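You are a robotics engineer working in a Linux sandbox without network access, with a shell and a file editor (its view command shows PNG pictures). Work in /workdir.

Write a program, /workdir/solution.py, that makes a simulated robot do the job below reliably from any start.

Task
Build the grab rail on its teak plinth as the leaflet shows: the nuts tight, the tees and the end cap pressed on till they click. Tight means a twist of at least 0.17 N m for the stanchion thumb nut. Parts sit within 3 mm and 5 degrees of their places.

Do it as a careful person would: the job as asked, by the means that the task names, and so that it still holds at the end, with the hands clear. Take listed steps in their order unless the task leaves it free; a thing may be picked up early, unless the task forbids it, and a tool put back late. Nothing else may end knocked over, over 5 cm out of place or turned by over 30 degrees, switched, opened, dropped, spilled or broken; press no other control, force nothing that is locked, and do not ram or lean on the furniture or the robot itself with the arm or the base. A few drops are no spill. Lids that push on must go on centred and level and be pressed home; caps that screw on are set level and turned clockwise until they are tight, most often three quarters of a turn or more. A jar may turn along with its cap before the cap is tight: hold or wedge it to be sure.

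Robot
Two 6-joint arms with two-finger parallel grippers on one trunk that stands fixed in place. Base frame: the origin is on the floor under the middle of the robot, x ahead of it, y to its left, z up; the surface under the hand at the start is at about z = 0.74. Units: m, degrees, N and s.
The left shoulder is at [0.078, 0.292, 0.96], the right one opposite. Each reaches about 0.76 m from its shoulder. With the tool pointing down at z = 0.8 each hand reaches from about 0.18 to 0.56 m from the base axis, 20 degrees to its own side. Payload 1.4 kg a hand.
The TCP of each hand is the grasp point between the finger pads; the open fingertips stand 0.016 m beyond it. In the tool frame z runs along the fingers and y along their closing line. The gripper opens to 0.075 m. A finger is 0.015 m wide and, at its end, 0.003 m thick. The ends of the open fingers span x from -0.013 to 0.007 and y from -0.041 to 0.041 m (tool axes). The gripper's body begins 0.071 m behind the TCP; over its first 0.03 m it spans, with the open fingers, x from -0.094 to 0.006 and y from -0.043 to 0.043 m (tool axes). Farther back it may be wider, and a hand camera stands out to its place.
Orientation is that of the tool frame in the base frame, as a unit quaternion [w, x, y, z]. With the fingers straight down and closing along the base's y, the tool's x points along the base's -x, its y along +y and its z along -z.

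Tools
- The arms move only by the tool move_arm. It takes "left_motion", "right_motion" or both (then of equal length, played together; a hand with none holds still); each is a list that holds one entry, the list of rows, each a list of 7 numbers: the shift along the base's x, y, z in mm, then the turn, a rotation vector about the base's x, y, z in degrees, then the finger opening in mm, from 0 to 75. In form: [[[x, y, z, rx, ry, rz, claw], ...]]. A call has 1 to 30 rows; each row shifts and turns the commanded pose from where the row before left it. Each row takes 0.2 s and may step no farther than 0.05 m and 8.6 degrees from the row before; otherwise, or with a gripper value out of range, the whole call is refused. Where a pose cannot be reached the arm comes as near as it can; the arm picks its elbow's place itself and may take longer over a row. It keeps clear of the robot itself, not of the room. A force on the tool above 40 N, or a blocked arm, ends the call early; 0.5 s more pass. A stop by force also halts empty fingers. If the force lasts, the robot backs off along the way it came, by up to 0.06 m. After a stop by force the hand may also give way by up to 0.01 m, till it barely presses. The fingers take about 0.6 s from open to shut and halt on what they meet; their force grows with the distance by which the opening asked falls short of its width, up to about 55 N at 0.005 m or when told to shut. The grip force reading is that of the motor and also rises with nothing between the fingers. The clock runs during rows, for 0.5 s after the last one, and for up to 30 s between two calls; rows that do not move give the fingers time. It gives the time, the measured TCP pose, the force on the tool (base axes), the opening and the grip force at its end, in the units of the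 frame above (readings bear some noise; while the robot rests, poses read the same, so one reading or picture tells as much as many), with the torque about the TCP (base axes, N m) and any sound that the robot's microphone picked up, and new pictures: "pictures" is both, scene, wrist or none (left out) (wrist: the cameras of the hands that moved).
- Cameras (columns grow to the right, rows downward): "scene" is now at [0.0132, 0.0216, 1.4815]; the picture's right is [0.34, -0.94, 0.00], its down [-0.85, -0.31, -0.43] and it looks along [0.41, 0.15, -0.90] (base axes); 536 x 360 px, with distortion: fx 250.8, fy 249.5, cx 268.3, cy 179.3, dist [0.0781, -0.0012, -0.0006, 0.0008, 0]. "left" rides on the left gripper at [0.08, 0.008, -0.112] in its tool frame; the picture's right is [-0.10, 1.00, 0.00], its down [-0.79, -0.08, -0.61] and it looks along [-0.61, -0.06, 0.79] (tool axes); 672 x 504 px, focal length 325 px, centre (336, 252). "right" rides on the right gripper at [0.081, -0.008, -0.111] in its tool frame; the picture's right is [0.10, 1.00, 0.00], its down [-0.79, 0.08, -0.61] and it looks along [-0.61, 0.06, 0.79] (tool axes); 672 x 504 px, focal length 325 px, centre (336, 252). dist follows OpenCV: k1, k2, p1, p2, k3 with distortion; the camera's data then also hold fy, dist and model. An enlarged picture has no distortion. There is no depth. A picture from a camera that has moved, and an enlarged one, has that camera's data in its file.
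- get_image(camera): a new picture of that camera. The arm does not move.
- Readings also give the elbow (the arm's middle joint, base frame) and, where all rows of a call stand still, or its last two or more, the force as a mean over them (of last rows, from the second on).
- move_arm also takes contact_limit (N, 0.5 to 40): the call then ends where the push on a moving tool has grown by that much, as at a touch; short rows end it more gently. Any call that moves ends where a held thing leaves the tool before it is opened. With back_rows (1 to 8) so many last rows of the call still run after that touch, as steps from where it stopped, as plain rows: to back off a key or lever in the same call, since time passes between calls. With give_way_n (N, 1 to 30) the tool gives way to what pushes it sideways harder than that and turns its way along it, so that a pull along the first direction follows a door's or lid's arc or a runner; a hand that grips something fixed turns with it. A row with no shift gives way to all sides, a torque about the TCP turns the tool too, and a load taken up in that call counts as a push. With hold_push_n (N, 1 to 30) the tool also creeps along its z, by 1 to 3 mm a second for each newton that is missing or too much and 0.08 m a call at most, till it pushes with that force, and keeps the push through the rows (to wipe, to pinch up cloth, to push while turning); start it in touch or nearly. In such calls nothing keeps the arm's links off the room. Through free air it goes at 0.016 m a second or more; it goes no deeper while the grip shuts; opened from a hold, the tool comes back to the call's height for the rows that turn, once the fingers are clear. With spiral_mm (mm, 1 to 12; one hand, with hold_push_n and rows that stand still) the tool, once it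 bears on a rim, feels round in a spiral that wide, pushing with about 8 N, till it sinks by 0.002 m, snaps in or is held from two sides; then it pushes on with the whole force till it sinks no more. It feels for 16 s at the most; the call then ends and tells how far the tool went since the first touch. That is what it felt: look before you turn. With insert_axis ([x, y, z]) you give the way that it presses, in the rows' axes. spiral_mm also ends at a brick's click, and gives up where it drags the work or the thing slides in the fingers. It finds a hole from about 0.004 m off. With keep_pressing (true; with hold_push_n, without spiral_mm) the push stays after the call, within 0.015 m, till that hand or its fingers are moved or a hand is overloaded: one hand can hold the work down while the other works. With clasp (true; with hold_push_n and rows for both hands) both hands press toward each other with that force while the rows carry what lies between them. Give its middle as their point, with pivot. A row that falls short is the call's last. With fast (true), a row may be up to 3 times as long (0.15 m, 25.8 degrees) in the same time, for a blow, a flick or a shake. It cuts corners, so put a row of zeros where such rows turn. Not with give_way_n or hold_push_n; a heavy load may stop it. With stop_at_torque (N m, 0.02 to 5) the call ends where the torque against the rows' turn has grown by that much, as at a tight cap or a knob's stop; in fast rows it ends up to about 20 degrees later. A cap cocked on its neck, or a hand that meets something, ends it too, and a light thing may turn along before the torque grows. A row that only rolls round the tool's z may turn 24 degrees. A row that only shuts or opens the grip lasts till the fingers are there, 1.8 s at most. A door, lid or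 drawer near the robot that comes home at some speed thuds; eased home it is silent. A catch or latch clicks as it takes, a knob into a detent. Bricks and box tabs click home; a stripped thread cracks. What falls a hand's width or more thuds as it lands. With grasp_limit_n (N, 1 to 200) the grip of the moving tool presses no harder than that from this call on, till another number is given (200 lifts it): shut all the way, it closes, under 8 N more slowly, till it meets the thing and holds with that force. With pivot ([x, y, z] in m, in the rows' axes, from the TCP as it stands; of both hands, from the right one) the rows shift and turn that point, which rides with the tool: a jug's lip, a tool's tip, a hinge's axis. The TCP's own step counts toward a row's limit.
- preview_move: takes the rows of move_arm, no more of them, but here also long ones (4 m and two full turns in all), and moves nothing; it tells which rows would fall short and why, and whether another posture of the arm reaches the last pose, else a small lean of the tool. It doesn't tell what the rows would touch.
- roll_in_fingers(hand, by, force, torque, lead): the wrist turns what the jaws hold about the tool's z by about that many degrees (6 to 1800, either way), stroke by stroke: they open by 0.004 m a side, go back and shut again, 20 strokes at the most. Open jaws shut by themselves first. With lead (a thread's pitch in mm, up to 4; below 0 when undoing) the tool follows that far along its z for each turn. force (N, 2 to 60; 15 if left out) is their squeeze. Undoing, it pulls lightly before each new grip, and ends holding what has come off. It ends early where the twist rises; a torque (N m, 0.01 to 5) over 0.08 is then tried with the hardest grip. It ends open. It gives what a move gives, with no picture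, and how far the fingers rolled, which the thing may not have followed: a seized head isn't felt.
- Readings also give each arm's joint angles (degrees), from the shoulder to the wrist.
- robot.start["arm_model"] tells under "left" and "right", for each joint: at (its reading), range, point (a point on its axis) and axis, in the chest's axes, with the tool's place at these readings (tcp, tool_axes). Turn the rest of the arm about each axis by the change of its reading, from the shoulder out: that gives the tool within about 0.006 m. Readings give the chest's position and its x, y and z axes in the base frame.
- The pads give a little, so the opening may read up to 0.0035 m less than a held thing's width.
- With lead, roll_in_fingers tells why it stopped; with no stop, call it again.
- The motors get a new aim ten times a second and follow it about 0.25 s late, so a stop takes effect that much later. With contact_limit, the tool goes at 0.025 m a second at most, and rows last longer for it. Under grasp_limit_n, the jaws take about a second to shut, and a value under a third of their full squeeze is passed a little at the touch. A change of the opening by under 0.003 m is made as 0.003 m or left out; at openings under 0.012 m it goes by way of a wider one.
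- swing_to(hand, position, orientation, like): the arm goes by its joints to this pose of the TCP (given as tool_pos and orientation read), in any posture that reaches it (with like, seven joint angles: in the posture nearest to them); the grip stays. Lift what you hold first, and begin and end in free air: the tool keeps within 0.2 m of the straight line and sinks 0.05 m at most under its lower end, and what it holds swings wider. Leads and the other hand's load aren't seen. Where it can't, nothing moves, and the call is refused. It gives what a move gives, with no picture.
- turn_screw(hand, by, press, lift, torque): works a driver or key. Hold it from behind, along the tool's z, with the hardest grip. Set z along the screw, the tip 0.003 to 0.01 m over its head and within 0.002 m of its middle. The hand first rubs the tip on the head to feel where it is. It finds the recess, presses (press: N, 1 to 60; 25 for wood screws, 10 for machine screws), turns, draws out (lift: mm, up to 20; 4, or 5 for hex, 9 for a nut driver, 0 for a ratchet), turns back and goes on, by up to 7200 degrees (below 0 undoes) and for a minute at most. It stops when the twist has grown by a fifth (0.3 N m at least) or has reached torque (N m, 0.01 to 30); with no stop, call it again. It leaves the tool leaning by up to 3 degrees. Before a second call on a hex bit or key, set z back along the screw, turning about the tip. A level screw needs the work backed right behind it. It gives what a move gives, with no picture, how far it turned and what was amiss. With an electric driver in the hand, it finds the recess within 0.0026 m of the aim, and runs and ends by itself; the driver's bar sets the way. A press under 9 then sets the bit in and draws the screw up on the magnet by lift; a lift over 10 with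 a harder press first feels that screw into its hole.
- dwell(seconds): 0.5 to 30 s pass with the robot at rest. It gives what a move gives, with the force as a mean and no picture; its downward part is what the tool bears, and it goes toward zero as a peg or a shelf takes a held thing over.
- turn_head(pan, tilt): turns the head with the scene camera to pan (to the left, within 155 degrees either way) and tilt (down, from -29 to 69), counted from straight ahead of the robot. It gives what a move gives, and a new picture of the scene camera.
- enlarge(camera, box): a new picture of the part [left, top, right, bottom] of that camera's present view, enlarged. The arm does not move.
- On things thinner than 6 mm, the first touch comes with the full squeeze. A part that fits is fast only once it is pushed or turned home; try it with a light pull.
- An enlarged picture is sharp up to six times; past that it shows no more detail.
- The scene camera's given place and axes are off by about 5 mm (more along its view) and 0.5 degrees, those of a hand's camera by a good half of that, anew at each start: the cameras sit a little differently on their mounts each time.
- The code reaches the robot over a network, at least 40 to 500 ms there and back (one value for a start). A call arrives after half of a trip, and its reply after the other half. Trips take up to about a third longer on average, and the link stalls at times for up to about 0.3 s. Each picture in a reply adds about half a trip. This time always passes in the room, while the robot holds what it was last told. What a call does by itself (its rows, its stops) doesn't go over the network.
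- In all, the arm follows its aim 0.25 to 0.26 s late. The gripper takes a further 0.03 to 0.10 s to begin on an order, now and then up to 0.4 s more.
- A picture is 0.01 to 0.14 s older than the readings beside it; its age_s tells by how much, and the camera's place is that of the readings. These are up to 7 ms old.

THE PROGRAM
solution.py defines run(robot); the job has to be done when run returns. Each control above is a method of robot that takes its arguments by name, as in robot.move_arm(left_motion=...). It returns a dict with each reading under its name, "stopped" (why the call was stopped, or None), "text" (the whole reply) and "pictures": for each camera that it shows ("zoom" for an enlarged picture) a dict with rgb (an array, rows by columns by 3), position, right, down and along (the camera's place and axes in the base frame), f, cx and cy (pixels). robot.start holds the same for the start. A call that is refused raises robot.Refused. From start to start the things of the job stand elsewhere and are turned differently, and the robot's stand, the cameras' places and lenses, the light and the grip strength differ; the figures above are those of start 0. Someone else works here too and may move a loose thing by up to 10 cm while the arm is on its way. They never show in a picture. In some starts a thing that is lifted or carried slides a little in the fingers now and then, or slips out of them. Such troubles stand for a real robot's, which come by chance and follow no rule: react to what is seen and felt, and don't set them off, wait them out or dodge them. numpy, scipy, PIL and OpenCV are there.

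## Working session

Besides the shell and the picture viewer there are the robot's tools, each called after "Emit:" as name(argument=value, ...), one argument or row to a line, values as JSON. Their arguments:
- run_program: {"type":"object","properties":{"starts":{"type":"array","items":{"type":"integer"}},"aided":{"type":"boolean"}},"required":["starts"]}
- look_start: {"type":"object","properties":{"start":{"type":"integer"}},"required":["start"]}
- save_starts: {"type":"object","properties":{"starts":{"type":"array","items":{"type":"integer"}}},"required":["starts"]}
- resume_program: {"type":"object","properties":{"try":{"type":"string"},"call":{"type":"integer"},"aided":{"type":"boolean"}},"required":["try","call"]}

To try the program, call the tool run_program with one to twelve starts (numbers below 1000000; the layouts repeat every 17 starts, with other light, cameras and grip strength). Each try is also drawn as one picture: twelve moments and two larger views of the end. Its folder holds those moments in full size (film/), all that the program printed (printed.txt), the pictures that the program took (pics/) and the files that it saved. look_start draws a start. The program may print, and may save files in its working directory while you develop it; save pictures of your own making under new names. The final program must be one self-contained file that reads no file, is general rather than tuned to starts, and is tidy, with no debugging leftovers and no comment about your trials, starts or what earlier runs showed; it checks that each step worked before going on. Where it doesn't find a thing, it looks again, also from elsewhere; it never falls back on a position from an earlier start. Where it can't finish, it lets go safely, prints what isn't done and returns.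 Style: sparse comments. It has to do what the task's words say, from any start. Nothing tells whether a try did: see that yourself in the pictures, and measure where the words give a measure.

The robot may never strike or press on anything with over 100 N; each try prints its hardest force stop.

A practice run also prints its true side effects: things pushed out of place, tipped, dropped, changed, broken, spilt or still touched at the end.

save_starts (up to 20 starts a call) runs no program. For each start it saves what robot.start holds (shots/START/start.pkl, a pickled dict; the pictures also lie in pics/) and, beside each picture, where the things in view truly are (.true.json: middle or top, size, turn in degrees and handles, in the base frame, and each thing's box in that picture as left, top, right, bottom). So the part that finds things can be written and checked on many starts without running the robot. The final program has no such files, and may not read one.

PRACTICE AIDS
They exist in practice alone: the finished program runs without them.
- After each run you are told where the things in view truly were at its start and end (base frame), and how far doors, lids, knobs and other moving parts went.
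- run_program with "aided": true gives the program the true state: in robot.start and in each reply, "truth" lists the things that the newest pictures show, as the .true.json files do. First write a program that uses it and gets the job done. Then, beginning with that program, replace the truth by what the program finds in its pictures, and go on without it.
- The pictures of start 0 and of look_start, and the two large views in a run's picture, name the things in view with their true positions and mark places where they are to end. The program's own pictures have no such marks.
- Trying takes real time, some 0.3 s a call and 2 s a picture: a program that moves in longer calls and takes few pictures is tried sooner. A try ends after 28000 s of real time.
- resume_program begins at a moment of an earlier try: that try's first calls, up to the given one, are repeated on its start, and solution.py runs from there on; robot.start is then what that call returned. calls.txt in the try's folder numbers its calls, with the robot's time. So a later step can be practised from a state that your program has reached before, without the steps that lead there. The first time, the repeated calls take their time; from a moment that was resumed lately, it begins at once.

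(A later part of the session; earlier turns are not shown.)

```bash
cd /workdir && cat src/f_sight.py 
```

```text
# ---------------------------------------------------------------- seeing with the hands

def spread(shift_mm, height_mm, tilt_deg, turn_deg):
    return np.array([shift_mm * MM, shift_mm * MM, height_mm * MM, tilt_deg * DEG, tilt_deg * DEG, turn_deg * DEG])


def level_frame(T, shape):
    """A frame in a thing's middle with the base's axes."""
    return pose(apply(T, shape.middle))


def turned(T, shape, degrees):
    middle = level_frame(T, shape)
    return middle @ turn(EZ, degrees) @ inv(middle) @ T


def resting(kind, T):
    """The way of lying that is nearest to a pose, and the period of its turn."""
    return max(kind.rests, key=lambda rest: rest[0][2, :3] @ T[2, :3])


def laid(shape, rest, place, angles):
    """Poses of a thing that lies in a way with its middle over a place, turned by these angles."""
    return [pose(place) @ turn(EZ, angle) @ shift(*-apply(rest, shape.middle)[:2]) @ rest for angle in angles]


def lowest(shape, T):
    return apply(T, shape.points)[:, 2].min()


def settled(kind, T):
    """The pose into which a thing falls that is set down a little tipped."""
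    rest = resting(kind, T)[0]
    R = rot(np.cross(T[:3, :3] @ rest[2, :3], EZ)) @ T[:3, :3]
    corner = min(kind.shape.points, key=lambda point: T[2, :3] @ point)
    return pose(apply(T, corner) - R @ corner, R) if T[2, :3] @ rest[2, :3] < 0.9999 else T


def fullest(fits):
    """The fit with the most edge points found and the fewest missed; the first where they are about equal."""
    return max(fits, key=lambda fit: fit.count * (1.5 - 0.5 / max(fit.share, 0.1)) + (fit is fits[0]))


class Calibrator:
    """A Kalman filter over both arms' calibration and the plinth's place, fed with views of the plinth."""

    def __init__(self, arms):
        self.arms, self.views = arms, {arm: 0 for arm in arms}
        self.place = np.zeros(3)
        self.covariance = np.diag(np.r_[CALIBRATION_SPREAD, CALIBRATION_SPREAD, 0, 0, 0] ** 2)

    def forget_place(self, T, shift_mm, turn_deg):
        self.place = np.r_[T[:2, 3], heading(T[:3, 0]) * DEG]
        self.covariance[-3:], self.covariance[:, -3:] = 0, 0
        self.loosen(shift_mm, turn_deg)

    def loosen(self, shift_mm, turn_deg):
        self.covariance[-3:, -3:] += np.diag(np.array([shift_mm * MM, shift_mm * MM, turn_deg * DEG]) ** 2)

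    def update(self, arm, fit, fingers=False):
        """Takes in a view of the plinth, or of the hand's own fingers; gives their most likely pose in that camera."""
        size = len(CALIBRATION)
        own = np.r_[np.arange(size) + size * self.arms.index(arm), -3, -2, -1]
        prior = np.r_[self.arms[0].calibration, self.arms[1].calibration, self.place]

        def error(x):
            seen = inv(arm.camera_mount(x[:size])) if fingers else inv(arm.camera(x[:size])) @ pose((*x[-3:-1], TABLE), rot(EZ * x[-1]))
            E = inv(fit.seen) @ seen
            return np.r_[E[:3, 3], rotvec(E[:3, :3])]

        state = prior
        for _ in range(3 if self.views[arm] < 3 else 1):
            e = error(state[own])
            H = np.zeros((6, len(prior)))
            H[:, own] = np.array([(error(state[own] + d) - e) / 1e-5 for d in np.eye(len(own)) * 1e-5]).T
            joints = H[:, own[:6]]
            noise = fit.covariance + joints @ joints.T * (0.08 * DEG) ** 2 + np.diag(spread(0.4, 0.4, 0.12, 0.08) ** 2)
            surprise = -e - H @ (prior - state)
            if self.views[arm] >= 3 and surprise @ np.linalg.solve(H @ self.covariance @ H.T + noise, surprise) > 30:
                self.loosen(50, 20)
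                noise = 4 * noise
            total = H @ self.covariance @ H.T + noise
            gain = np.linalg.solve(total, H @ self.covariance).T
            state = prior + gain @ surprise
        self.covariance = self.covariance - gain @ H @ self.covariance
        self.arms[0].calibration, self.arms[1].calibration, self.place = state[:size], state[size:-3], state[-3:]
        self.views[arm] += not fingers
        return fit.seen @ twist(-fit.covariance @ np.linalg.solve(total, surprise))

    def plinth(self):
        return pose((*self.place[:2], TABLE), rot(EZ * self.place[2]))


class Sight:
    """Measures things in the hand cameras' pictures."""

    def __init__(self, body, world):
        self.body, self.world, self.calibrator = body, world, Calibrator(body.arms)

    def blockers(self, skip):
        self.world.settle()
        found = [(thing.shape, thing.pose, (-0.5 if thing.name in ('plinth', 'rest') or thing.seat is not None else 1.5) * MM)
                 for thing in self.world.things if thing not in skip]
        for arm in self.body.arms:
            found += [(shape, arm.tool() @ T, 2 * MM) for shape, T in hand_parts(arm, arm.width)[:3]]
        return found + [(ROBOT_PLATE, FLAT, 5 * MM)]

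    def fingers(self, arm, view):
        """Learns how the camera sits on the hand."""
        parts = [(shape, shift(y=side * arm.width / 2 * MM)) for shape, side in zip(FINGER_LOOKS, SIDES)]
        fit = fullest([Fit(view, arm.tool(), parts, spread(7, 7, 1.2, 1.2), reaches) for reaches in ((2.5, 1.5, 1), (8, 5, 2.5, 1.5, 1))])
        if fit.share > 0.5:
            self.calibrator.update(arm, fit, fingers=True)
            view.pose = arm.camera()
        note('   fingers', fit.share, arm.calibration[15:21] / UNITS)

    def plinth(self, arm, view, reach=25 * MM, learn=True):
        """Measures the plinth with all that is mounted on it, searching within reach if it is not where it was.

        Unless it is to learn from it, it only places the view by the plinth."""
        plinth, mounted = self.world.plinth, self.world.mounted()
        blockers, frame = self.blockers([plinth, *mounted]), self.calibrator.plinth()
        parts = [(PLINTH, FLAT)] + [(thing.shape, thing.seat) for thing in mounted]
        rough = self.calibrator.views.get(arm, 0) < 3
        spreads = spread(15, 10, 3, 4) if rough else spread(6, 2.5, 0.6, 2)
        fit = None if rough else Fit(view, frame, parts, spreads, (5, 3, 1.5, 1), blockers)
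        if rough or fit.share < 0.62:
            frame = slide(view, assembled(parts), [frame @ turn(EZ, a) for a in np.arange(-5, 6, 2.5)], reach, blockers)[0][1]
            other = Fit(view, frame, parts, spreads, (25, 16, 10, 6, 4, 2.5, 1.5, 1) if rough else (8, 4, 2.5, 1.5, 1), blockers)
            fit = other if rough or other.share > fit.share else fit
        if fit.share < (0.42 if fit.count > 120 else 0.5) or fit.count < 30:
            return False
        if not learn:
            view.pose = plinth.pose @ inv(fit.seen)
            return True
        seen = self.calibrator.update(arm, fit)
        view.pose = arm.camera()
        plinth.pose = view.pose @ seen
        self.world.settle()
        return True

    def locate(self, view, thing, shapes, poses, reach, spreads):
        """Searches for a thing in its looks within reach of these poses; gives the share of its outline that shows, and its pose."""
        blockers, fits = self.blockers([thing]), []
        for shape in shapes:
            for _, T in slide(view, shape, poses, reach, blockers)[:2] + [(0, poses[0])]:
                frame = level_frame(T, shape)
                fit = Fit(view, frame, [(shape, inv(frame) @ T)], spreads, (3, 2, 1.2, 0.8, 0.5), blockers)
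                fits.append((fit.share * (fit.count > 12), fit.pose @ inv(frame) @ T))
        return max(fits, key=lambda item: item[0])

    def loose(self, view, thing, reach, anyhow=False):
        """Measures a thing that lies about where it is thought to; anyhow, it may have been turned or tipped."""
        shape, now, floor = thing.shape, resting(thing.kind, thing.pose), self.world.floor(thing.middle)
        shapes = dict(nut=(NUT, PALE_NUT), tee=(TEE, THIN_TEE), tube=TUBE_LOOKS).get(thing.name, [shape])
        step, found = min(10, 2.5 * MM / shape.radius / DEG), []
        for rest, period in [now] + [way for way in self.world.ways(thing.kind) if anyhow and way is not now]:
            if found:
                poses = laid(shape, rest, (*thing.middle[:2], floor), np.arange(0, period + 1e-6, step))
            else:
                count = int(min(5 if not anyhow else 180 if shape.radius < SMALL else 20, period / 2) / step)
                poses = [turned(thing.pose, shape, step * k) for k in sorted(range(-count, count + 1), key=abs)]
            share, T = self.locate(view, thing, shapes, poses, reach, spread(4, 1.5, 0.4, 6 if period else 1e-3))
            found.append((share - 0.04 * len(found[:1]), T))
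        note('   ways', thing.name, [round(share, 2) for share, _ in found])
        share, T = max(found, key=lambda item: item[0])
        if share < 0.38:
            return False
        # What looks smaller than it is would seem to lie under the top.
        ray = apply(T, shape.middle) - view.pose[:3, 3]
        T = shift(*ray / ray[2] * max(0, floor - 1.3 * MM - lowest(shape, T))) @ T
        # The tube's ends hardly show from so near.
        thing.pose = T @ shift(y=(inv(T) @ thing.pose)[1, 3] * (thing.name == 'tube'))
        return True

    def seated(self, view, thing, offsets=((0, 0, 0),)):
        """Measures a mounted thing, trying these offsets (mm) from its seat; gives its pose on the plinth, or None."""
        shape, blockers, plinth = thing.shape, self.blockers([thing]), self.world.plinth.pose
        fits = []
        for offset in offsets:
            T = plinth @ shift(*np.multiply(offset, MM)) @ thing.seat
            frame = level_frame(T, shape)
            fit = Fit(view, frame, [(shape, inv(frame) @ T)], spread(0.8, 2, 1, 1e-3 if thing.name == 'nut' else 3), (2.5, 1.5, 0.8, 0.4), blockers)
            fits.append((fit.share, fit.count, inv(plinth) @ fit.pose @ inv(frame) @ T))
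        share, count, T = max(fits, key=lambda item: item[0])
        return T if share > 0.5 and count > 8 else None

    def held(self, arm, view):
        """Measures how a thing sits in the fingers, where it may have slid or turned. The tube only shows that from the side."""
        thing, tool = arm.load, arm.tool()
        if thing.name == 'tube':
            return True
        frame, blockers = tool @ shift(z=6 * MM), self.blockers([thing])
        part = [(thing.shape, inv(frame) @ tool @ thing.grip)]
        small = thing.shape.radius < 30 * MM
        spreads = np.array([3 * MM, 1.5 * MM, 1.5 * MM, 0.7 * DEG, (1 if small else 2.5) * DEG, (0.5 if small else 2) * DEG])
        fit = Fit(view, frame, part, spreads, (3, 1.5, 0.8, 0.4), blockers)
        if (kept := fit.share) < thing.share - 0.06:
            slips = [shift(x * MM, 0, z * MM) @ turn(EY, tip) for x, z, tip in itertools.product((-5, 0, 5), (0, 5, 10), (0, -9, 9))]
            for slip in slips[::3] if small else slips:
                other = Fit(view, frame @ slip, part, spreads * (1, 1, 2, 1, 2, 2), (6, 4, 2.5, 1.5, 0.8, 0.4), blockers)
                fit = other if other.share > max(fit.share + 0.03, kept + 0.1) and other.count > 0.7 * fit.count else fit
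                if fit.share > thing.share:
                    break
        if fit.share < 0.5 or fit.count < 8:
            return False
        thing.grip, thing.share = inv(tool) @ fit.pose @ part[0][1], fit.share
        self.world.settle()
        return True

    def watched(self, arm, view):
        """Measures the tip of the tube in one hand against the left tee, in an enlarged picture of the other.

        From above it tells how far to the side the tip is; from the side, how high and how far on."""
        tube, tee = arm.load, max(self.world.all('tee'), key=lambda tee: tee.pose[1, 3])
        fit = Fit(view, tee.pose, [(TEE, FLAT)], spread(0.7, 0.7, 0.3, 1.5), (3, 1.5, 0.8, 0.4), self.blockers([tee]))
        if fit.share > 0.5:
            view.pose = shift(*gap(fit.pose, tee.pose)[:3]) @ view.pose
        frame, blockers = pose(apply(tube.pose, (0, -240 * MM, 0)), self.world.plinth.pose[:3, :3]), self.blockers([tube])
        seat, eye = inv(frame) @ tube.pose, apply(inv(frame), view.pose[:3, 3])

        def best(shape, starts, spreads):
            return fullest([Fit(view, start, [(shape, seat)], np.maximum(spreads, 0.01) * UNITS, (3, 1.5, 0.8, 0.4), blockers) for start in starts])

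        if abs(eye[0]) < 0.5 * eye[2]:
            fit = best(TUBE, [frame @ shift(x * MM) for x in (0, -3, 3, -6, 6, -9, 9)], (3, 0, 1, 0, 0, 0.4))
        else:
            fit = best(TUBE, [frame], (0, 0, 3, 2, 0, 0))
            if fit.share < 0.62:
                tips = [shift(y=130 * MM) @ turn(EX, tip) @ shift(y=-130 * MM) for tip in np.arange(-12, 12.1, 1.5)]
                fit = best(TUBE, [frame @ tip for tip in tips], (0, 0, 3, 2, 0, 0))
            tip = best(TUBE_TIP, [fit.pose @ seat @ shift(y=y * MM) @ inv(seat) for y in sorted(range(-24, 25, 4), key=abs)], (0, 3, 1, 0, 0, 0))
            fit = best(TUBE, [tip.pose if tip.share > 0.4 else fit.pose], (0, 2, 2, 1, 0, 0))
        if fit.share < 0.42 or fit.count < 15:
            return False
        tube.grip = inv(arm.tool()) @ fit.pose @ seat
        self.world.settle()
        return True

    def in_tees(self, view, tube):
        """Measures where the head of the tube lies that is in the tees."""
        share, T = self.locate(view, tube, [TUBE_HEAD], [turned(tube.pose, TUBE_HEAD, yaw) for yaw in (0, -3, 3)], 22 * MM, spread(4, 2.5, 0.4, 1))
        if share > 0.4:
            tube.pose, tube.seat = T, inv(self.world.plinth.pose) @ T
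        return share > 0.4

    def grip_offset(self, view):
        """How far (mm) the leather's middle lies from that between the tees; None if its two ends do not show."""
        rail, along = inv(view.pose) @ self.world.plinth.pose @ shift(z=RAIL_HEIGHT * MM), np.arange(-92, 92.1, 0.25)
        toward = inv(rail)[:3, 3] * (1, 0, 1)
        lines = np.array([rot(EY * a * DEG) @ toward * 16 / norm(toward) + np.outer(along, EY) for a in range(-20, 21, 5)])
        red, green, _ = view.sample(view.project(apply(rail, lines * MM))).mean(0).T + 8
        warmth = np.log(red / green)
        leather, steel = np.median(warmth[np.abs(along) < 70]), np.median(warmth[np.abs(along) > 83])
        bare = along[(warmth < (leather + steel) / 2) & (np.abs(along) > 66)]
        ends = np.array([bare[bare < 0].max(initial=-99), bare[bare > 0].min(initial=99)])
        note('grip ends', ends, '%.2f %.2f' % (leather, steel))
        return ends.mean() if leather > steel + 0.1 and abs(ends[1] - ends[0] - 152) < 4 else None
```

```bash
cd /workdir && cat src/f_survey.py 
```

```text
# ---------------------------------------------------------------- seeing with the head

AREA = np.array([[0.14, -0.53], [0.92, 0.55]])
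TILES = [box(x, y, (TABLE / MM,)) for x in ((130, 450), (440, 930)) for y in ((-540, -170), (-190, 200), (180, 560))]
# For each sort: how many there are, its colour, the width of its stoutest part (mm) and the least area that shows (mm2).
LOOKS = {'pad': (2, 'dark', 33, 1500), 'stanchion': (2, 'grey', 23, 1800), 'tube': (1, 'grey', 13, 2600), 'grip': (1, 'warm', 23, 2000),
         'nut': (4, 'gold', 11, 150), 'tee': (2, 'grey', 13, 600), 'cap': (1, 'dark', 17, 400)}


def disc(size):
    return cv2.getStructuringElement(cv2.MORPH_ELLIPSE, (size, size))


def blobs(mask, close, open_, least):
    """The patches of a mask as lists of pixels, largest first."""
    mask = cv2.morphologyEx(mask.astype(np.uint8), cv2.MORPH_CLOSE, disc(close))
    _, labels, stats, _ = cv2.connectedComponentsWithStats(cv2.morphologyEx(mask, cv2.MORPH_OPEN, disc(open_)))
    return [np.nonzero(labels == k) for k in 1 + np.argsort(-stats[1:, 4]) if stats[k, 4] >= least]


def scene_views(robot, pan, regions):
    """The scene camera's whole picture, and enlarged ones that show these sets of points."""
    whole, views = View(robot.turn_head(pan=pan, tilt=58)['pictures']['scene']), []
    for points in regions:
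        uv = np.clip(whole.project(apply(inv(whole.pose), points)), 0, whole.size)
        views.append(View(robot.enlarge(camera='scene', box=[*map(int, uv.min(0)), *map(math.ceil, uv.max(0))])['pictures']['zoom']))
    return whole, views


class Survey:
    """Finds the table, the things on it and what else is in the way, in pictures of the scene camera."""

    def __init__(self, whole, views, world):
        for view in views:
            uv = np.stack(np.meshgrid(np.arange(0, view.size[0], 8), np.arange(0, view.size[1], 8)), -1)
            view.rgb *= np.median((whole.sample((uv - view.centre) / view.f * whole.f + whole.centre) + 3) / (view.sample(uv) + 3), (0, 1))
        self.true_up(views)
        self.top = top = overhead(views, *AREA, TABLE + 10 * MM)
        self.eye, self.things, self.world = top.pose[:3, 3], [], world
        self.hidden = [(ROBOT_PLATE, FLAT, 3 * MM)] + [(shape, T, 5 * MM) for arm in world.arms for shape, T, _ in world.arm_shapes(arm, arm.q, arm.claw)]
        self.hidden += [(arm.load.shape, arm.load.pose, 5 * MM) for arm in world.arms if arm.load]
        self.open = top.valid.copy()
        for shape, T, _ in self.hidden:
            self.open &= ~self.cover(shape, T, 4 if shape is ROBOT_PLATE else 8)
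        self.sort_colours()
        self.corner = self.find_corner()
        x, y = np.moveaxis(top.places[..., :2] - self.corner, -1, 0)
        self.open &= (x > -12 * MM) & (y < 12 * MM) & (x < 0.69)
        self.find_plinth(world.mounted())
        self.find_leaflet()
        self.find_parts('tube')
        self.find_parts('grip')
        self.find_rest()
        for name in ('pad', 'stanchion', 'nut', 'tee', 'cap'):
            self.find_parts(name)
        self.open &= (x > 12 * MM) & (y < -12 * MM)
        self.clutter = [self.prism(patch) for patch in blobs(self.open & ~self.colour['table'], 9, 13, 500) if self.has_edges(patch)]

    @staticmethod
    def true_up(views):
        """Turns the camera so that the dark plate of the robot itself shows where it is."""
        front, half, height = ROBOT_PLATE.high
        top = overhead(views, (front - 0.025, -half - 0.025), (front + 0.02, half + 0.025), height)
        grey = np.log(cv2.GaussianBlur(top.rgb, (0, 0), 1).mean(-1) + 20)
        ahead = np.median([np.diff(np.median(band, 0))[5:].argmax() + 5.5 - 25 for band in np.array_split(grey[130:-130], 9)])
        sides = [np.diff(np.median(strip[:45, 3:12], 1)).argmin() + 0.5 - 25 for strip in (grey, grey[::-1])]
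        eye, edge = top.pose[:3, 3], np.array([front, 0, height])
        seen = edge + np.array([ahead, (sides[1] - sides[0]) / 2 if abs(sum(sides)) < 12 else 0, 0]) * MM - eye
        for view in views:
            view.pose[:3, :3] = rot(np.cross(seen, edge - eye) / norm(seen) ** 2) @ view.pose[:3, :3]

    def cover(self, shape, T, grow=3):
        """The pixels that a shape covers, grown by so many."""
        mask = np.zeros(self.top.valid.shape, np.uint8)
        for solid in shape.solids:
            uv = self.top.project(apply(inv(self.top.pose) @ T, solid.points))
            hull = cv2.convexHull(np.clip(uv, -5000, 5000).round().astype(np.int32))
            cv2.fillConvexPoly(mask, hull, 1)
            cv2.polylines(mask, [hull], True, 1, 2 * grow + 1)
        return mask > 0

    def sort_colours(self):
        """Colours are judged against that of the green table top."""
        red, green, blue = np.moveaxis(np.log(cv2.GaussianBlur(self.top.rgb, (0, 0), 1.2) + 8), -1, 0)
        tint = np.stack([red - green, blue - green, green])
        pallor = (tint[0] + np.maximum(tint[1], np.median(tint[1]) - 0.15))
        low, high = np.percentile(pallor[self.open], (6, 22))
        u, v, w = tint - np.median(tint[:, self.open & (pallor > low) & (pallor < high)], 1)[:, None, None]
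        grey = (u + v > 0.11) & (u > 0.03) & (u < 0.27) & (v > -0.02) & (v < 0.24)
        gold = (v < -0.2 - 0.6 * u) & (u > 0.05)
        gold |= (cv2.dilate(cv2.erode(np.uint8(gold), disc(3)), disc(41)) > 0) & (u > 0.05) & (u < 0.25) & (v < 0.12) & (w > 0.1)
        self.colour = dict(table=np.hypot(u, v) < 0.075, grey=grey, dark=grey & (w < -0.5), white=grey & (w > -0.1), gold=gold,
                           warm=(u > 0.35) & ~gold, wood=(u > 0.23) & ~gold)

    def find_corner(self):
        """The table's near left corner; where the robot hides the near edge, the far one tells."""
        table = cv2.erode(np.uint8(self.colour['table'] & self.open), disc(5))
        if table.sum() < 50000:
            raise Missing('the table is not to be seen')
        near, far = self.on_level((0, np.flatnonzero(table.sum(0) > 120)[[0, -1]]), TABLE)[:, 0] + (3 * MM, 2 * MM)
        left = self.on_level((np.flatnonzero(table.sum(1) > 120)[:1], 0), TABLE)[0, 1] + 2 * MM
        return np.array([near if near > 0.205 or far > 0.9 else far - 0.715, left])

    def on_level(self, pixels, height):
        rays = self.top.places[pixels] - self.eye
        return self.eye + rays * (height - self.eye[2]) / rays[:, 2:]

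    def match(self, shape, poses, reach):
        """The best of these poses of a shape, slid and fitted to the picture, with the share of its outline that shows."""
        blockers = self.hidden + [(thing.shape, thing.pose, -0.5 * MM) for thing in self.things]
        fits = []
        for _, T in slide(self.top, shape, poses, reach, blockers)[:3]:
            frame = level_frame(T, shape)
            fit = Fit(self.top, frame, [(shape, inv(frame) @ T)], spread(4, 4, 0.01, 6), (5, 3, 2, 1.5), blockers)
            ray = fit.pose[:3, 3] - self.eye
            fits.append((fit.share, shift(*ray * (frame - fit.pose)[2, 3] / ray[2]) @ fit.pose @ inv(frame) @ T))
        return max(fits, key=lambda item: item[0])

    def shoulder(self, T):
        """How much the tube's look changes along it where the shoulder of its head would be."""
        uv = self.top.project(apply(inv(self.top.pose) @ T, box(np.arange(-14, 15), (-5, -3.5, 3.5, 5), (0,))))
        return np.abs(np.einsum('ijk,j', np.log(self.top.sample(uv.reshape(-1, 4, 2)) + 8), (-1, -1, 1, 1))).mean()

    def keep(self, name, T):
        if name == 'tube' and T[2, 3] < TABLE + 0.06:
            note('   part', 'head', [self.shoulder(X) for X in (T, turned(T, TUBE, 180))])
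            T = max(T, turned(T, TUBE, 180), key=lambda T: self.shoulder(T) * (1 + 0.15 * T[1, 1]))
        self.things.append(Thing(name, T))
        self.open &= ~self.cover(KINDS[name].shape, T, 7 if name == 'leaflet' else 3)

    def find_plinth(self, mounted):
        patches = blobs(self.colour['warm'] & self.open, 7, 45, 4000)
        for patch in sorted(patches, key=lambda patch: patch[1].mean())[:2]:
            middle = self.on_level(patch, TABLE + PLINTH_TOP * MM).mean(0)
            share, T = self.match(assembled([(PLINTH, FLAT)] + [(thing.shape, thing.seat) for thing in mounted]),
                                  [pose((*middle[:2], TABLE)) @ turn(EZ, a) for a in range(-40, 41, 2)], 55 * MM)
            note('   part', 'plinth', [share])
            if share > 0.3:
                self.keep('plinth', T)
                for thing in mounted:
                    self.keep(thing.name, T @ thing.seat)
                    self.things[-1].seat = thing.seat
                # Things may also lie on the plinth.
                free = self.cover(Shape([Solid(box((-68, 68), (-136, 136), (22, 23)))]), T, 0) & (~self.colour['wood'] | self.colour['gold'])
                for shape, seat in [(Shape(PLINTH.solids[1:]), FLAT), (ROBOT_PLATE, inv(T))] + [(thing.shape, thing.seat) for thing in mounted]:
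                    free &= ~self.cover(shape, T @ seat, 4)
                self.open |= free
                return
        raise Missing('the plinth is not to be seen')

    def find_leaflet(self):
        for patch in blobs(self.colour['white'] & self.open, 25, 31, 20000)[:1]:
            P = self.on_level(patch, TABLE)
            corner = P[np.argmin(P[:, 0] - 0.6 * P[:, 1])]
            share, T = self.match(LEAFLET, [pose(corner) @ turn(EZ, a) @ shift(0.096, -0.21) for a in np.arange(-21, 22, 1.5)], 30 * MM)
            if share > 0.4:
                self.keep('leaflet', T)

    def find_rest(self):
        wood = self.colour['wood'] & self.open
        for thing in self.things:
            if thing.name in ('tube', 'grip') and thing.pose[2, 3] > TABLE + 20 * MM and thing.seat is None:
                wood |= self.cover(thing.shape, thing.pose)
        for patch in blobs(wood, 21, 45, 5000)[:1]:
            share, T = self.match(REST, [pose(self.on_level(patch, TABLE).mean(0)) @ turn(EZ, a) for a in range(-40, 41, 2)], 35 * MM)
            if share > 0.35:
                self.keep('rest', T)

    def support(self, name, patch):
        """The height of what a thing lies on: the plinth, the wooden rest or the table."""
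        x, y, _ = np.abs(apply(inv(self.things[0].pose), self.on_level(patch, TABLE + 30 * MM).mean(0)))
        if x < 72 * MM and y < 140 * MM:
            return TABLE + PLINTH_TOP * MM
        beside = np.zeros(self.open.shape, np.uint8)
        beside[patch] = 1
        beside = (cv2.dilate(beside, disc(25)) > beside) & self.open
        if name in ('tube', 'grip') and self.colour['wood'][beside].mean() > 0.2:
            return TABLE + (11.5 if name == 'tube' else 13) * MM
        return TABLE

    def find_parts(self, name):
        kind, (count, colour, width, least) = KINDS[name], LOOKS[name]
        for again in (False, True):
            found, width = [], 13 if again and name == 'stanchion' else width
            if sum(thing.name == name for thing in self.things) < count:
                for patch in blobs(self.colour[colour] & self.open, 9 if colour == 'grey' else 5, width, least)[:10]:
                    found += self.try_patch(kind, patch)
            if found: note('   part', name, sorted(round(f[0], 2) for f in found)[::-1])
            found = [T for score, T in sorted(found, key=lambda item: -item[0]) if score > 0.25]
            for T in found:
                same = [thing for thing in self.things if thing.name == name]
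                if len(same) < count and all(norm(thing.middle - apply(T, kind.shape.middle)) > 22 * MM for thing in same):
                    self.keep(name, T)

    def try_patch(self, kind, patch):
        """Scores and poses of a thing that may account for a patch, one for each way it can lie."""
        shape, P = kind.shape, self.on_level(patch, TABLE + 15 * MM)
        extent = np.linalg.norm(P - P.mean(0), axis=1).max()
        if not 0.4 * shape.radius < extent < 2.5 * shape.radius + 40 * MM or P[:, 1].mean() < self.corner[1] - 0.9:
            return []
        floor, step, found = self.support(kind.name, patch), min(12, 4 * MM / shape.radius / DEG), []
        mask, lengthwise = self.colour[LOOKS[kind.name][1]] & self.open, np.linalg.svd(P - P.mean(0), full_matrices=False)[2][0]
        for rest, period in kind.usual if kind.name == 'nut' else self.world.ways(kind):
            height = apply(rest, shape.middle)[2]
            poses = laid(shape, rest, self.on_level(patch, floor + height).mean(0) - height * EZ, np.arange(0, period + 1e-6, step))
            poses = [T for T in poses if kind.name != 'tube' or abs(T[:3, 1] @ lengthwise) > 0.98]
            reach = min(60 * MM, 8 * MM + max(0.35 * shape.radius, extent - 0.6 * shape.radius))
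            share, T = self.match(PALE_NUT if shape is NUT else shape, poses, reach)
            inside = self.cover(shape, T, 0) & ~self.cover(ROBOT_PLATE, FLAT)
            filled = (mask[inside].sum() + (~self.colour['table'] & self.open)[inside].sum()) / (2 * inside.sum() + 1)
            found.append((share * filled * (1 - mask[self.cover(shape, T, 7) & ~self.cover(shape, T, 2)].mean()) ** 2, T))
        return found

    def has_edges(self, patch):
        """Glare on the table has none."""
        mask = np.zeros(self.open.shape, np.uint8)
        mask[patch] = 1
        border = (mask > cv2.erode(mask, disc(3))) & (cv2.erode(np.uint8(self.open), disc(13)) > 0)
        slope = np.hypot(*np.gradient(np.log(cv2.GaussianBlur(self.top.rgb, (0, 0), 1.2) + 8), axis=(0, 1))).max(-1)
        return not border.any() or np.median(cv2.dilate(np.float32(slope * self.open), disc(11))[border]) > 0.035

    def prism(self, patch):
        """An unknown thing as an obstacle; one that is large and white is taken for a tall card."""
        P = self.on_level(patch, TABLE + 15 * MM)[:, :2]
        hull = cv2.convexHull(P.astype(np.float32))[:, 0]
        tall = self.colour['white'][patch].sum() > 5000 and P[:, 0].max() > self.corner[0] + 0.45
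        return Shape([Solid([(*point, TABLE + z) for point in cv2.approxPolyDP(hull, 2 * MM, True)[:, 0] for z in (0, 0.27 if tall else 0.04)])])
```

```bash
cd /workdir && cat src/g_hands.py 
```

```text
# ---------------------------------------------------------------- moving things

REACH = 0.715
PARK = np.array([0, -55, 138, 8, 90, 0]) * DEG


class Move:
    """An arm and a grasp that take a thing to a place."""

    def __init__(self, arm, grasp, place):
        self.arm, self.grasp, self.place = arm, grasp, place


def awkward(q):
    """The cost of a wrist that is wound far round, and of an arm that is folded so that its elbow stands out."""
    return (q[..., 5] / 3) ** 2 + (np.maximum(q[..., 2] - 135 * DEG, 0) / (20 * DEG)) ** 2


def drawn_back(T, distance):
    return T @ shift(z=-distance)


class Hands(Body):
    def __init__(self, robot):
        super().__init__(robot)
        self.world = World(self.arms)
        self.sight, self.retrying, self.stretched = Sight(self, self.world), False, 17

    def other(self, arm):
        return self.right if arm is self.left else self.left

    def wake(self):
        """Folds both arms out of the scene camera's view; a hand that stands out to the side is lifted in over the stair rail."""
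        for arm in self.arms:
            high = np.array([0, -35, 80, 0, 90, 0]) * DEG
            over = [arm.q + np.array([0, -18, 0, -25, 0, 0]) * DEG, np.r_[arm.q[0], high[1:]], high] if arm.q[0] < -10 * DEG else []
            self.follow(arm, over + [PARK])
            self.regain_step(arm)

    def travel(self, arm, q):
        if not arm.in_step:
            self.regain_step(arm)
        self.follow(arm, self.world.route(arm, q), rest=1)

    def park(self, arm, fold=0):
        q = PARK + np.array([0, 0, 0, fold, 0, 0]) * DEG
        if np.abs(arm.q - q).max() > 3 * DEG and not arm.busy:
            self.travel(arm, q)

    def lines(self, goals, length):
        """Joint paths on which the tools go straight, by at most that many mm a row."""
        moves = {arm: gap(arm.tool(), T) for arm, T in goals.items()}
        count = max(math.ceil(max(norm(d[:3]) / (length * MM), norm(d[3:]) / (5 * DEG), 1)) for d in moves.values())
        paths = {arm: arm.solve(np.array([moved(arm.tool(), d * k / count) for k in range(1, count + 1)])) for arm, d in moves.items()}
        for arm, path in paths.items():
            if arm.room(path).min() < 0.5:
                raise Failed(f'the {arm.name} arm cannot reach')
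        return paths

    def glide(self, arm, T, length=15):
        self.play({arm: arm.lead(self.lines({arm: T}, length)[arm])})

    def run_up(self, arm, T, way, again=False):
        """Comes to a pose along a way, with each joint on the side of its play on which going on will keep it.

        Done again, it makes up for the lag that the joints have shown so far."""
        q, behind = arm.solve(np.array([T, shift(*(-8 * MM * way)) @ T]))
        if arm.room(np.array([q, behind])).min() < 0.5:
            raise Failed(f'the {arm.name} arm cannot reach')
        if self.world.clearance(arm, q, None, [(shape, B, 0) for shape, B, _ in self.world.obstacles(arm)], most=0)[0] < -3 * MM:
            raise Failed(f'no room for the {arm.name} hand')
        if not again:
            arm.sides, arm.lag, arm.run_ups = np.where(np.abs(q - behind) > 0.02 * DEG, np.sign(q - behind), 1), np.zeros(6), 0
        run = arm.sides * np.maximum(np.abs(q - behind), 0.6 * DEG)
        aim, back = arm.aims(q, arm.sides) + arm.lag, arm.aims(q - run, -arm.sides) + arm.lag
        first = np.linspace(arm.aim, back, 2 + int(norm(gap(arm.tool(), T)[:3]) / (12 * MM)))[1:]
        self.play({arm: np.vstack([first, back, aim - np.outer([0.9, 0.65, 0.4, 0.2, 0.07, 0], run)])})
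        arm.motion, arm.run_ups = arm.sides.copy(), arm.run_ups + 1
        arm.lag = arm.lag + (q - arm.middle()) / (arm.run_ups + 0.4)
        lag_log(arm, 0)
        note('   run', arm.run_ups, gap(T, arm.tool())[:3] / MM, np.round((q - arm.middle()) * arm.sides / DEG * 100))

    def advance(self, arm, T, length=4):
        """Goes on after a run-up."""
        path, start = self.lines({arm: T}, length)[arm], arm.middle()
        path = np.vstack([path[:-1], (np.vstack([start, path])[-2] + 2 * path[-1]) / 3, path[-1]])
        aims = arm.aims(path, np.sign(path[-1] - start)) + arm.lag
        self.play({arm: np.where(np.abs(path[-1] - start) > 0.3 * DEG, aims, arm.aim + path - start)})

    def strain(self, arm, T, force):
        """The aims at which the arm's soft joints press with a force, and without a twist, where the tool stands at T."""
        q = arm.solve(T)
        give = arm.jacobian(q, T[:3, 3])[:3].T @ force / STIFFNESS
        return arm.aims(q, np.clip(give / DEAD_BAND, -1, 1)) + give

    def set_claw(self, arm, opening, squeeze=200):
        arm.claw = opening
        self.play({arm: arm.aim[None]}, grasp_limit_n=squeeze)

    def rise(self, arm, height, along=EZ):
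        """Lifts the hand, tipping it where the wrist has no more room."""
        q = arm.solve(shift(*(height * along)) @ arm.tool())
        if arm.room(q) > 1:
            self.glide(arm, shift(*(height * along)) @ arm.tool(), 12)
        elif not np.isnan(q).any():
            self.follow(arm, [np.clip(q, arm.limits[0] + 2 * DEG, arm.limits[1] - 2 * DEG)], length=12)
        else:
            self.follow(arm, [arm.middle() - np.array([0, height / 0.6, 0, 0, 0, 0])], length=12)

    def take_view(self, arm, views, obstacles):
        """Goes to the cheapest of the views (cost, target, tool orientation, height in the picture, distance) that it can."""
        for _, target, R, height, distance in sorted(views, key=lambda view: view[0]):
            sight = arm.mount[:3, :3] @ np.array([0, -height, 1]) / math.hypot(height, 1)
            T = shift(*(target - R[:3, :3] @ (arm.mount[:3, 3] + distance * sight))) @ R
            q = arm.solve(T)
            if T[2, 3] > TABLE + 0.11 and arm.room(q) > 7 and self.world.clearance(arm, q, arm.claw, obstacles)[0] > 22 * MM:
                self.travel(arm, q)
                return True
        return False

    def overlook(self, arm, target, swing=0, pitch=5, lean=0):
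        """Turns a hand's camera on a point from a quarter of a metre off, with the hand swung, pitched and leant about so far."""
        self.park(self.other(arm))
        bearing = heading(target - arm.points[0])
        views = [(2 * (1 - ease) + abs(tip) / 20 + abs(distance - 0.25) * 10, target,
                  turn(EZ, bearing + swing * ease) @ turn(EX, lean * ease) @ pointing(EY, pitch + tip), 0.38, distance)
                 for ease, tip, distance in itertools.product((1, 0.7, 0.4, 0), (0, -12, 12, -24, 24), (0.25, 0.22, 0.28))]
        return self.take_view(arm, views, self.world.obstacles(arm))

    def calibrate(self, arm):
        """Looks at the plinth from several sides to learn where the arm truly is."""
        side = 1 if arm is self.left else -1
        for swing, pitch, lean in ((0, 5, 0), (60, 5, 0), (25, 30, -20), (-60, 5, 0), (-10, 15, 25)):
            if self.overlook(arm, apply(self.world.plinth.pose, (0, side * 30 * MM, PLINTH_TOP * MM)), side * swing, pitch, side * lean):
                view = self.look(arm)
                self.sight.fingers(arm, view)
                self.sight.plinth(arm, view, 35 * MM)
        if self.sight.calibrator.views[arm] < 3:
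            raise Failed(f'the {arm.name} hand does not find the plinth')

    def within_reach(self, thing):
        """A thing's pose, drawn in if it seems to lie beyond the longest reach: so far out, places are known less well."""
        way = min((thing.middle - arm.points[0] for arm in self.arms), key=norm) * (1, 1, 0)
        return shift(*way * min(0, REACH / norm(way) - 1)) @ thing.pose

    def reaching(self, arm, T):
        """A tool pose, drawn in by a few mm if the arm is too short for it."""
        way = arm.points[0] - T[:3, 3]
        poses = np.array([shift(*way / norm(way) * k * MM) @ T for k in range(9)])
        return poses[np.argmax(arm.room(arm.solve(poses)) > 1.5)]

    def moves(self, thing, start, places, arms, lift=30 * MM * EZ, lean=70, level=False, accept=None):
        """The best move of a thing from a pose to one of the places (pose, cost), where the tool may lean so far; or None."""
        found = grasps(thing.kind, start)
        if not found or not places:
            return None
        tools, costs = np.array([grasp.tool for grasp in found]), np.array([grasp.cost for grasp in found])
        above = np.array([drawn_back(grasp.tool, grasp.over + 14 * MM) for grasp in found])
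        ends, prices = np.array([T for T, _ in places]), np.array([cost for _, cost in places])
        fair = ends[:, 2, :3] @ tools[:, :3, 2].T < -math.cos(lean * DEG)
        if level:
            fair &= np.abs(ends[:, 2, :3] @ tools[:, :3, 1].T) < np.abs(tools[:, :3, 1] @ start[2, :3]) + 0.1
        start = shift(z=max(0, TABLE - lowest(thing.shape, start))) @ start
        up, options, poses = shift(z=4 * MM), [], {}
        for arm in (arm for arm in arms if not arm.busy):
            taking = arm.solve(np.stack([up @ start @ tools, start @ above, shift(z=22 * MM) @ start @ tools], -3))
            ease = arm.room(taking, self.stretched).min(-1)
            p, g = np.nonzero(fair & (ease > 2))
            if len(g):
                T = ends[p] @ tools[g]
                giving = arm.solve(np.stack([up @ T, drawn_back(T, 30 * MM), shift(*lift) @ T], -3))
                room = arm.room(giving).min(-1)
                cost = costs[g] + prices[p] + (10 / np.maximum(room, 1)) ** 1.5 + (8 / ease[g]) ** 1.5 + awkward(giving[:, 0]) + awkward(taking[g, 0])
                options += [(cost[k], arm, g[k], p[k], taking[g[k]], giving[k]) for k in np.flatnonzero(room > 4)]
                poses[arm] = self.world.obstacles(arm, [thing], alone=not self.other(arm).busy)
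        options.sort(key=lambda option: option[0])
        known, accepted = {}, {}

        def clearance(arm, q, opening):
            key = arm, np.round(q[0] / (0.7 * DEG)).tobytes()
            if key not in known:
                known[key] = self.world.clearance(arm, q, opening, poses[arm], most=8 * MM).min()
            return known[key]

        for margin in (5.5, 3.5, 2):
            for _, arm, g, p, taking, giving in options:
                grasp = found[g]
                if clearance(arm, taking, grasp.opening) < margin * MM:
                    continue
                if clearance(arm, giving, grasp.width + 8) < min(margin, 4) * MM:
                    continue
                if accept and p not in accepted:
                    accepted[p] = accept(settled(thing.kind, places[p][0]))
                if accepted.get(p, True):
                    return Move(arm, grasp, places[p][0])
        return None

    def approach(self, arm, thing, grasp):
        """Brings the open hand over a thing and measures it; False if it is not where it was thought to be."""
        self.park(self.other(arm))
        obstacles = self.world.obstacles(arm)
        T = thing.pose @ grasp.tool
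        arm.claw = max(grasp.opening, 50)
        views = [arm.solve(drawn_back(T, grasp.over + distance * MM)) for distance in (58, 43, 28, 14)]
        views = [q for q in views if arm.room(q) > 2]
        if not views:
            raise Failed(f'no place from which to look at the {thing.name}')
        self.travel(arm, views[int(np.argmax(self.world.clearance(arm, views, arm.claw, obstacles, most=20 * MM)))])
        before = thing.pose
        if not self.sight.loose(self.look_at(arm, thing, 28 * MM), thing, 22 * MM, anyhow=True):
            raise Missing(f'the {thing.name} is not where it was')
        change = gap(before @ grasp.tool, thing.pose @ grasp.tool)
        return norm(change[:3]) < 6 * MM and norm(change[3:]) < 6 * DEG

    def pick(self, arm, thing, grasp):
        """Pinches a thing that the hand has approached, and lifts it a little."""
        arm.claw = grasp.opening
        T, over, thing.origin = self.reaching(arm, thing.pose @ grasp.tool), grasp.over, thing.pose
        self.run_up(arm, drawn_back(T, over), T[:3, 2])
        for _ in range(3):
            if not self.sight.loose(self.look_at(arm, thing), thing, 6 * MM):
                raise Missing(f'the {thing.name} is not where it was')
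            T = self.reaching(arm, thing.pose @ grasp.tool)
            miss = norm(gap(arm.tool(), drawn_back(T, over))[:3])
            if miss > 2 * MM:
                self.run_up(arm, drawn_back(T, over), T[:3, 2], again=True)
            if miss < 5 * MM:
                break
        self.advance(arm, T, 5)
        note('pick', thing.name, gap(T, arm.tool())[:3] / MM, arm.force, arm.q / DEG)
        if norm(gap(arm.tool(), T)[:3]) > 2 * MM:
            self.run_up(arm, T, T[:3, 2], again=True)
            note('pick again', gap(T, arm.tool())[:3] / MM, arm.force)
        if norm(gap(arm.tool(), T)[:3]) > 4 * MM:
            raise Failed(f'the fingers do not get round the {thing.name}')
        self.set_claw(arm, 0, thing.kind.squeeze)
        if abs(arm.width + 1 - grasp.width) > 4:
            raise Missing(f'the fingers did not close on the {thing.name}')
        grip = inv(arm.tool()) @ thing.pose
        pinch = inv(grasp.tool)
        grip[1, 3] = pinch[1, 3]
        arm.load, arm.way_out, arm.weight, arm.weight_at = thing, EZ, thing.kind.weight, apply(grip, thing.shape.middle)
        thing.grip, thing.seat, thing.share = grip, None, 0.8
        self.rise(arm, 22 * MM)
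        self.check_load(arm)

    def check_load(self, arm):
        if not self.holds(arm):
            raise Missing(f'the {arm.load.name} has left the fingers')

    def holds(self, arm):
        return arm.load is not None and arm.width > arm.load.kind.pinches[0][2] - 6

    def release(self, arm, extra=9):
        thing, tool = arm.load, arm.tool()
        thing.pose, arm.load = tool @ thing.grip, None
        self.set_claw(arm, min(75, arm.width + extra + 1))

    def measure(self, arm, load=True):
        """Sees the plinth, and the thing in the hand, with that hand's camera."""
        view = self.look(arm)
        if not self.sight.plinth(arm, view):
            raise Missing('the plinth is not where it was')
        if arm.load:
            self.check_load(arm)
            if load and not self.sight.held(arm, self.look_at(arm, arm.load) if arm.load.shape.radius < SMALL else view):
                raise Missing(f'the {arm.load.name} is not in the fingers as it should be')
        return view

    def seated(self, arm, thing, heights):
        """Measures the plinth and a thing on it, which may stand at these heights (mm) over its seat; gives its pose there, or None."""
        view = self.measure(arm)
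        return self.sight.seated(self.look_at(arm, thing) if thing.shape.radius < SMALL else view, thing, [(0, 0, z) for z in heights])

    def tool_for(self, arm, seat, offset=(0, 0, 0)):
        """The tool pose that puts its load at a seat on the plinth, shifted by an offset in mm."""
        return self.world.plinth.pose @ shift(*np.multiply(offset, MM)) @ seat @ inv(arm.load.grip)

    def line_up(self, arm, seat, way, distance, points, measure=None, within=1.0 * MM):
        """Brings the held thing to a distance (mm) from its seat, back along a way, with its points in line with their places."""
        for attempt in range(4):
            self.run_up(arm, self.tool_for(arm, seat, way * distance), -self.world.plinth.pose[:3, :3] @ way, attempt > 0)
            (measure or self.measure)(arm)
            error = apply(inv(self.world.plinth.pose) @ arm.load.pose, points) - apply(seat, points)
            note('line_up', attempt, error.ravel() / MM, gap(inv(self.world.plinth.pose) @ arm.load.pose, seat)[3:] / DEG)
            if np.linalg.norm(error - np.outer(error @ way, way), axis=1).max() < within * (1 + attempt / 3):
                break

    def height_over(self, arm, seat, way=EZ):
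        self.world.settle()
        return ((inv(self.world.plinth.pose) @ arm.load.pose)[:3, 3] - seat[:3, 3]) @ way / MM

    def wiggle(self, arm, T, way, radius, pivot=None, push=0.0):
        """Moves the tool round a pose in a spiral, pushing against a way with so many N; about a pivot, the radius is an angle."""
        u = np.cross(way, EX if abs(way[0]) < 0.7 else EZ)
        s = np.linspace(0, 1, 26)
        ring = radius * np.sqrt(s) * np.exp(1j * 2 * math.pi * 3.2 * np.sqrt(s))
        offsets = [z.real * u + z.imag * np.cross(way, u) for z in (*ring, ring[-1] / 2, 0j)]
        moves = [shift(*offset) if pivot is None else pose(pivot, rot(offset)) @ pose(-pivot) for offset in offsets]
        give = arm.jacobian(arm.q, T[:3, 3])[:3].T @ way * -push / STIFFNESS
        self.play({arm: arm.lead(arm.solve(np.array(moves) @ T)) + arm.lag + give})
```

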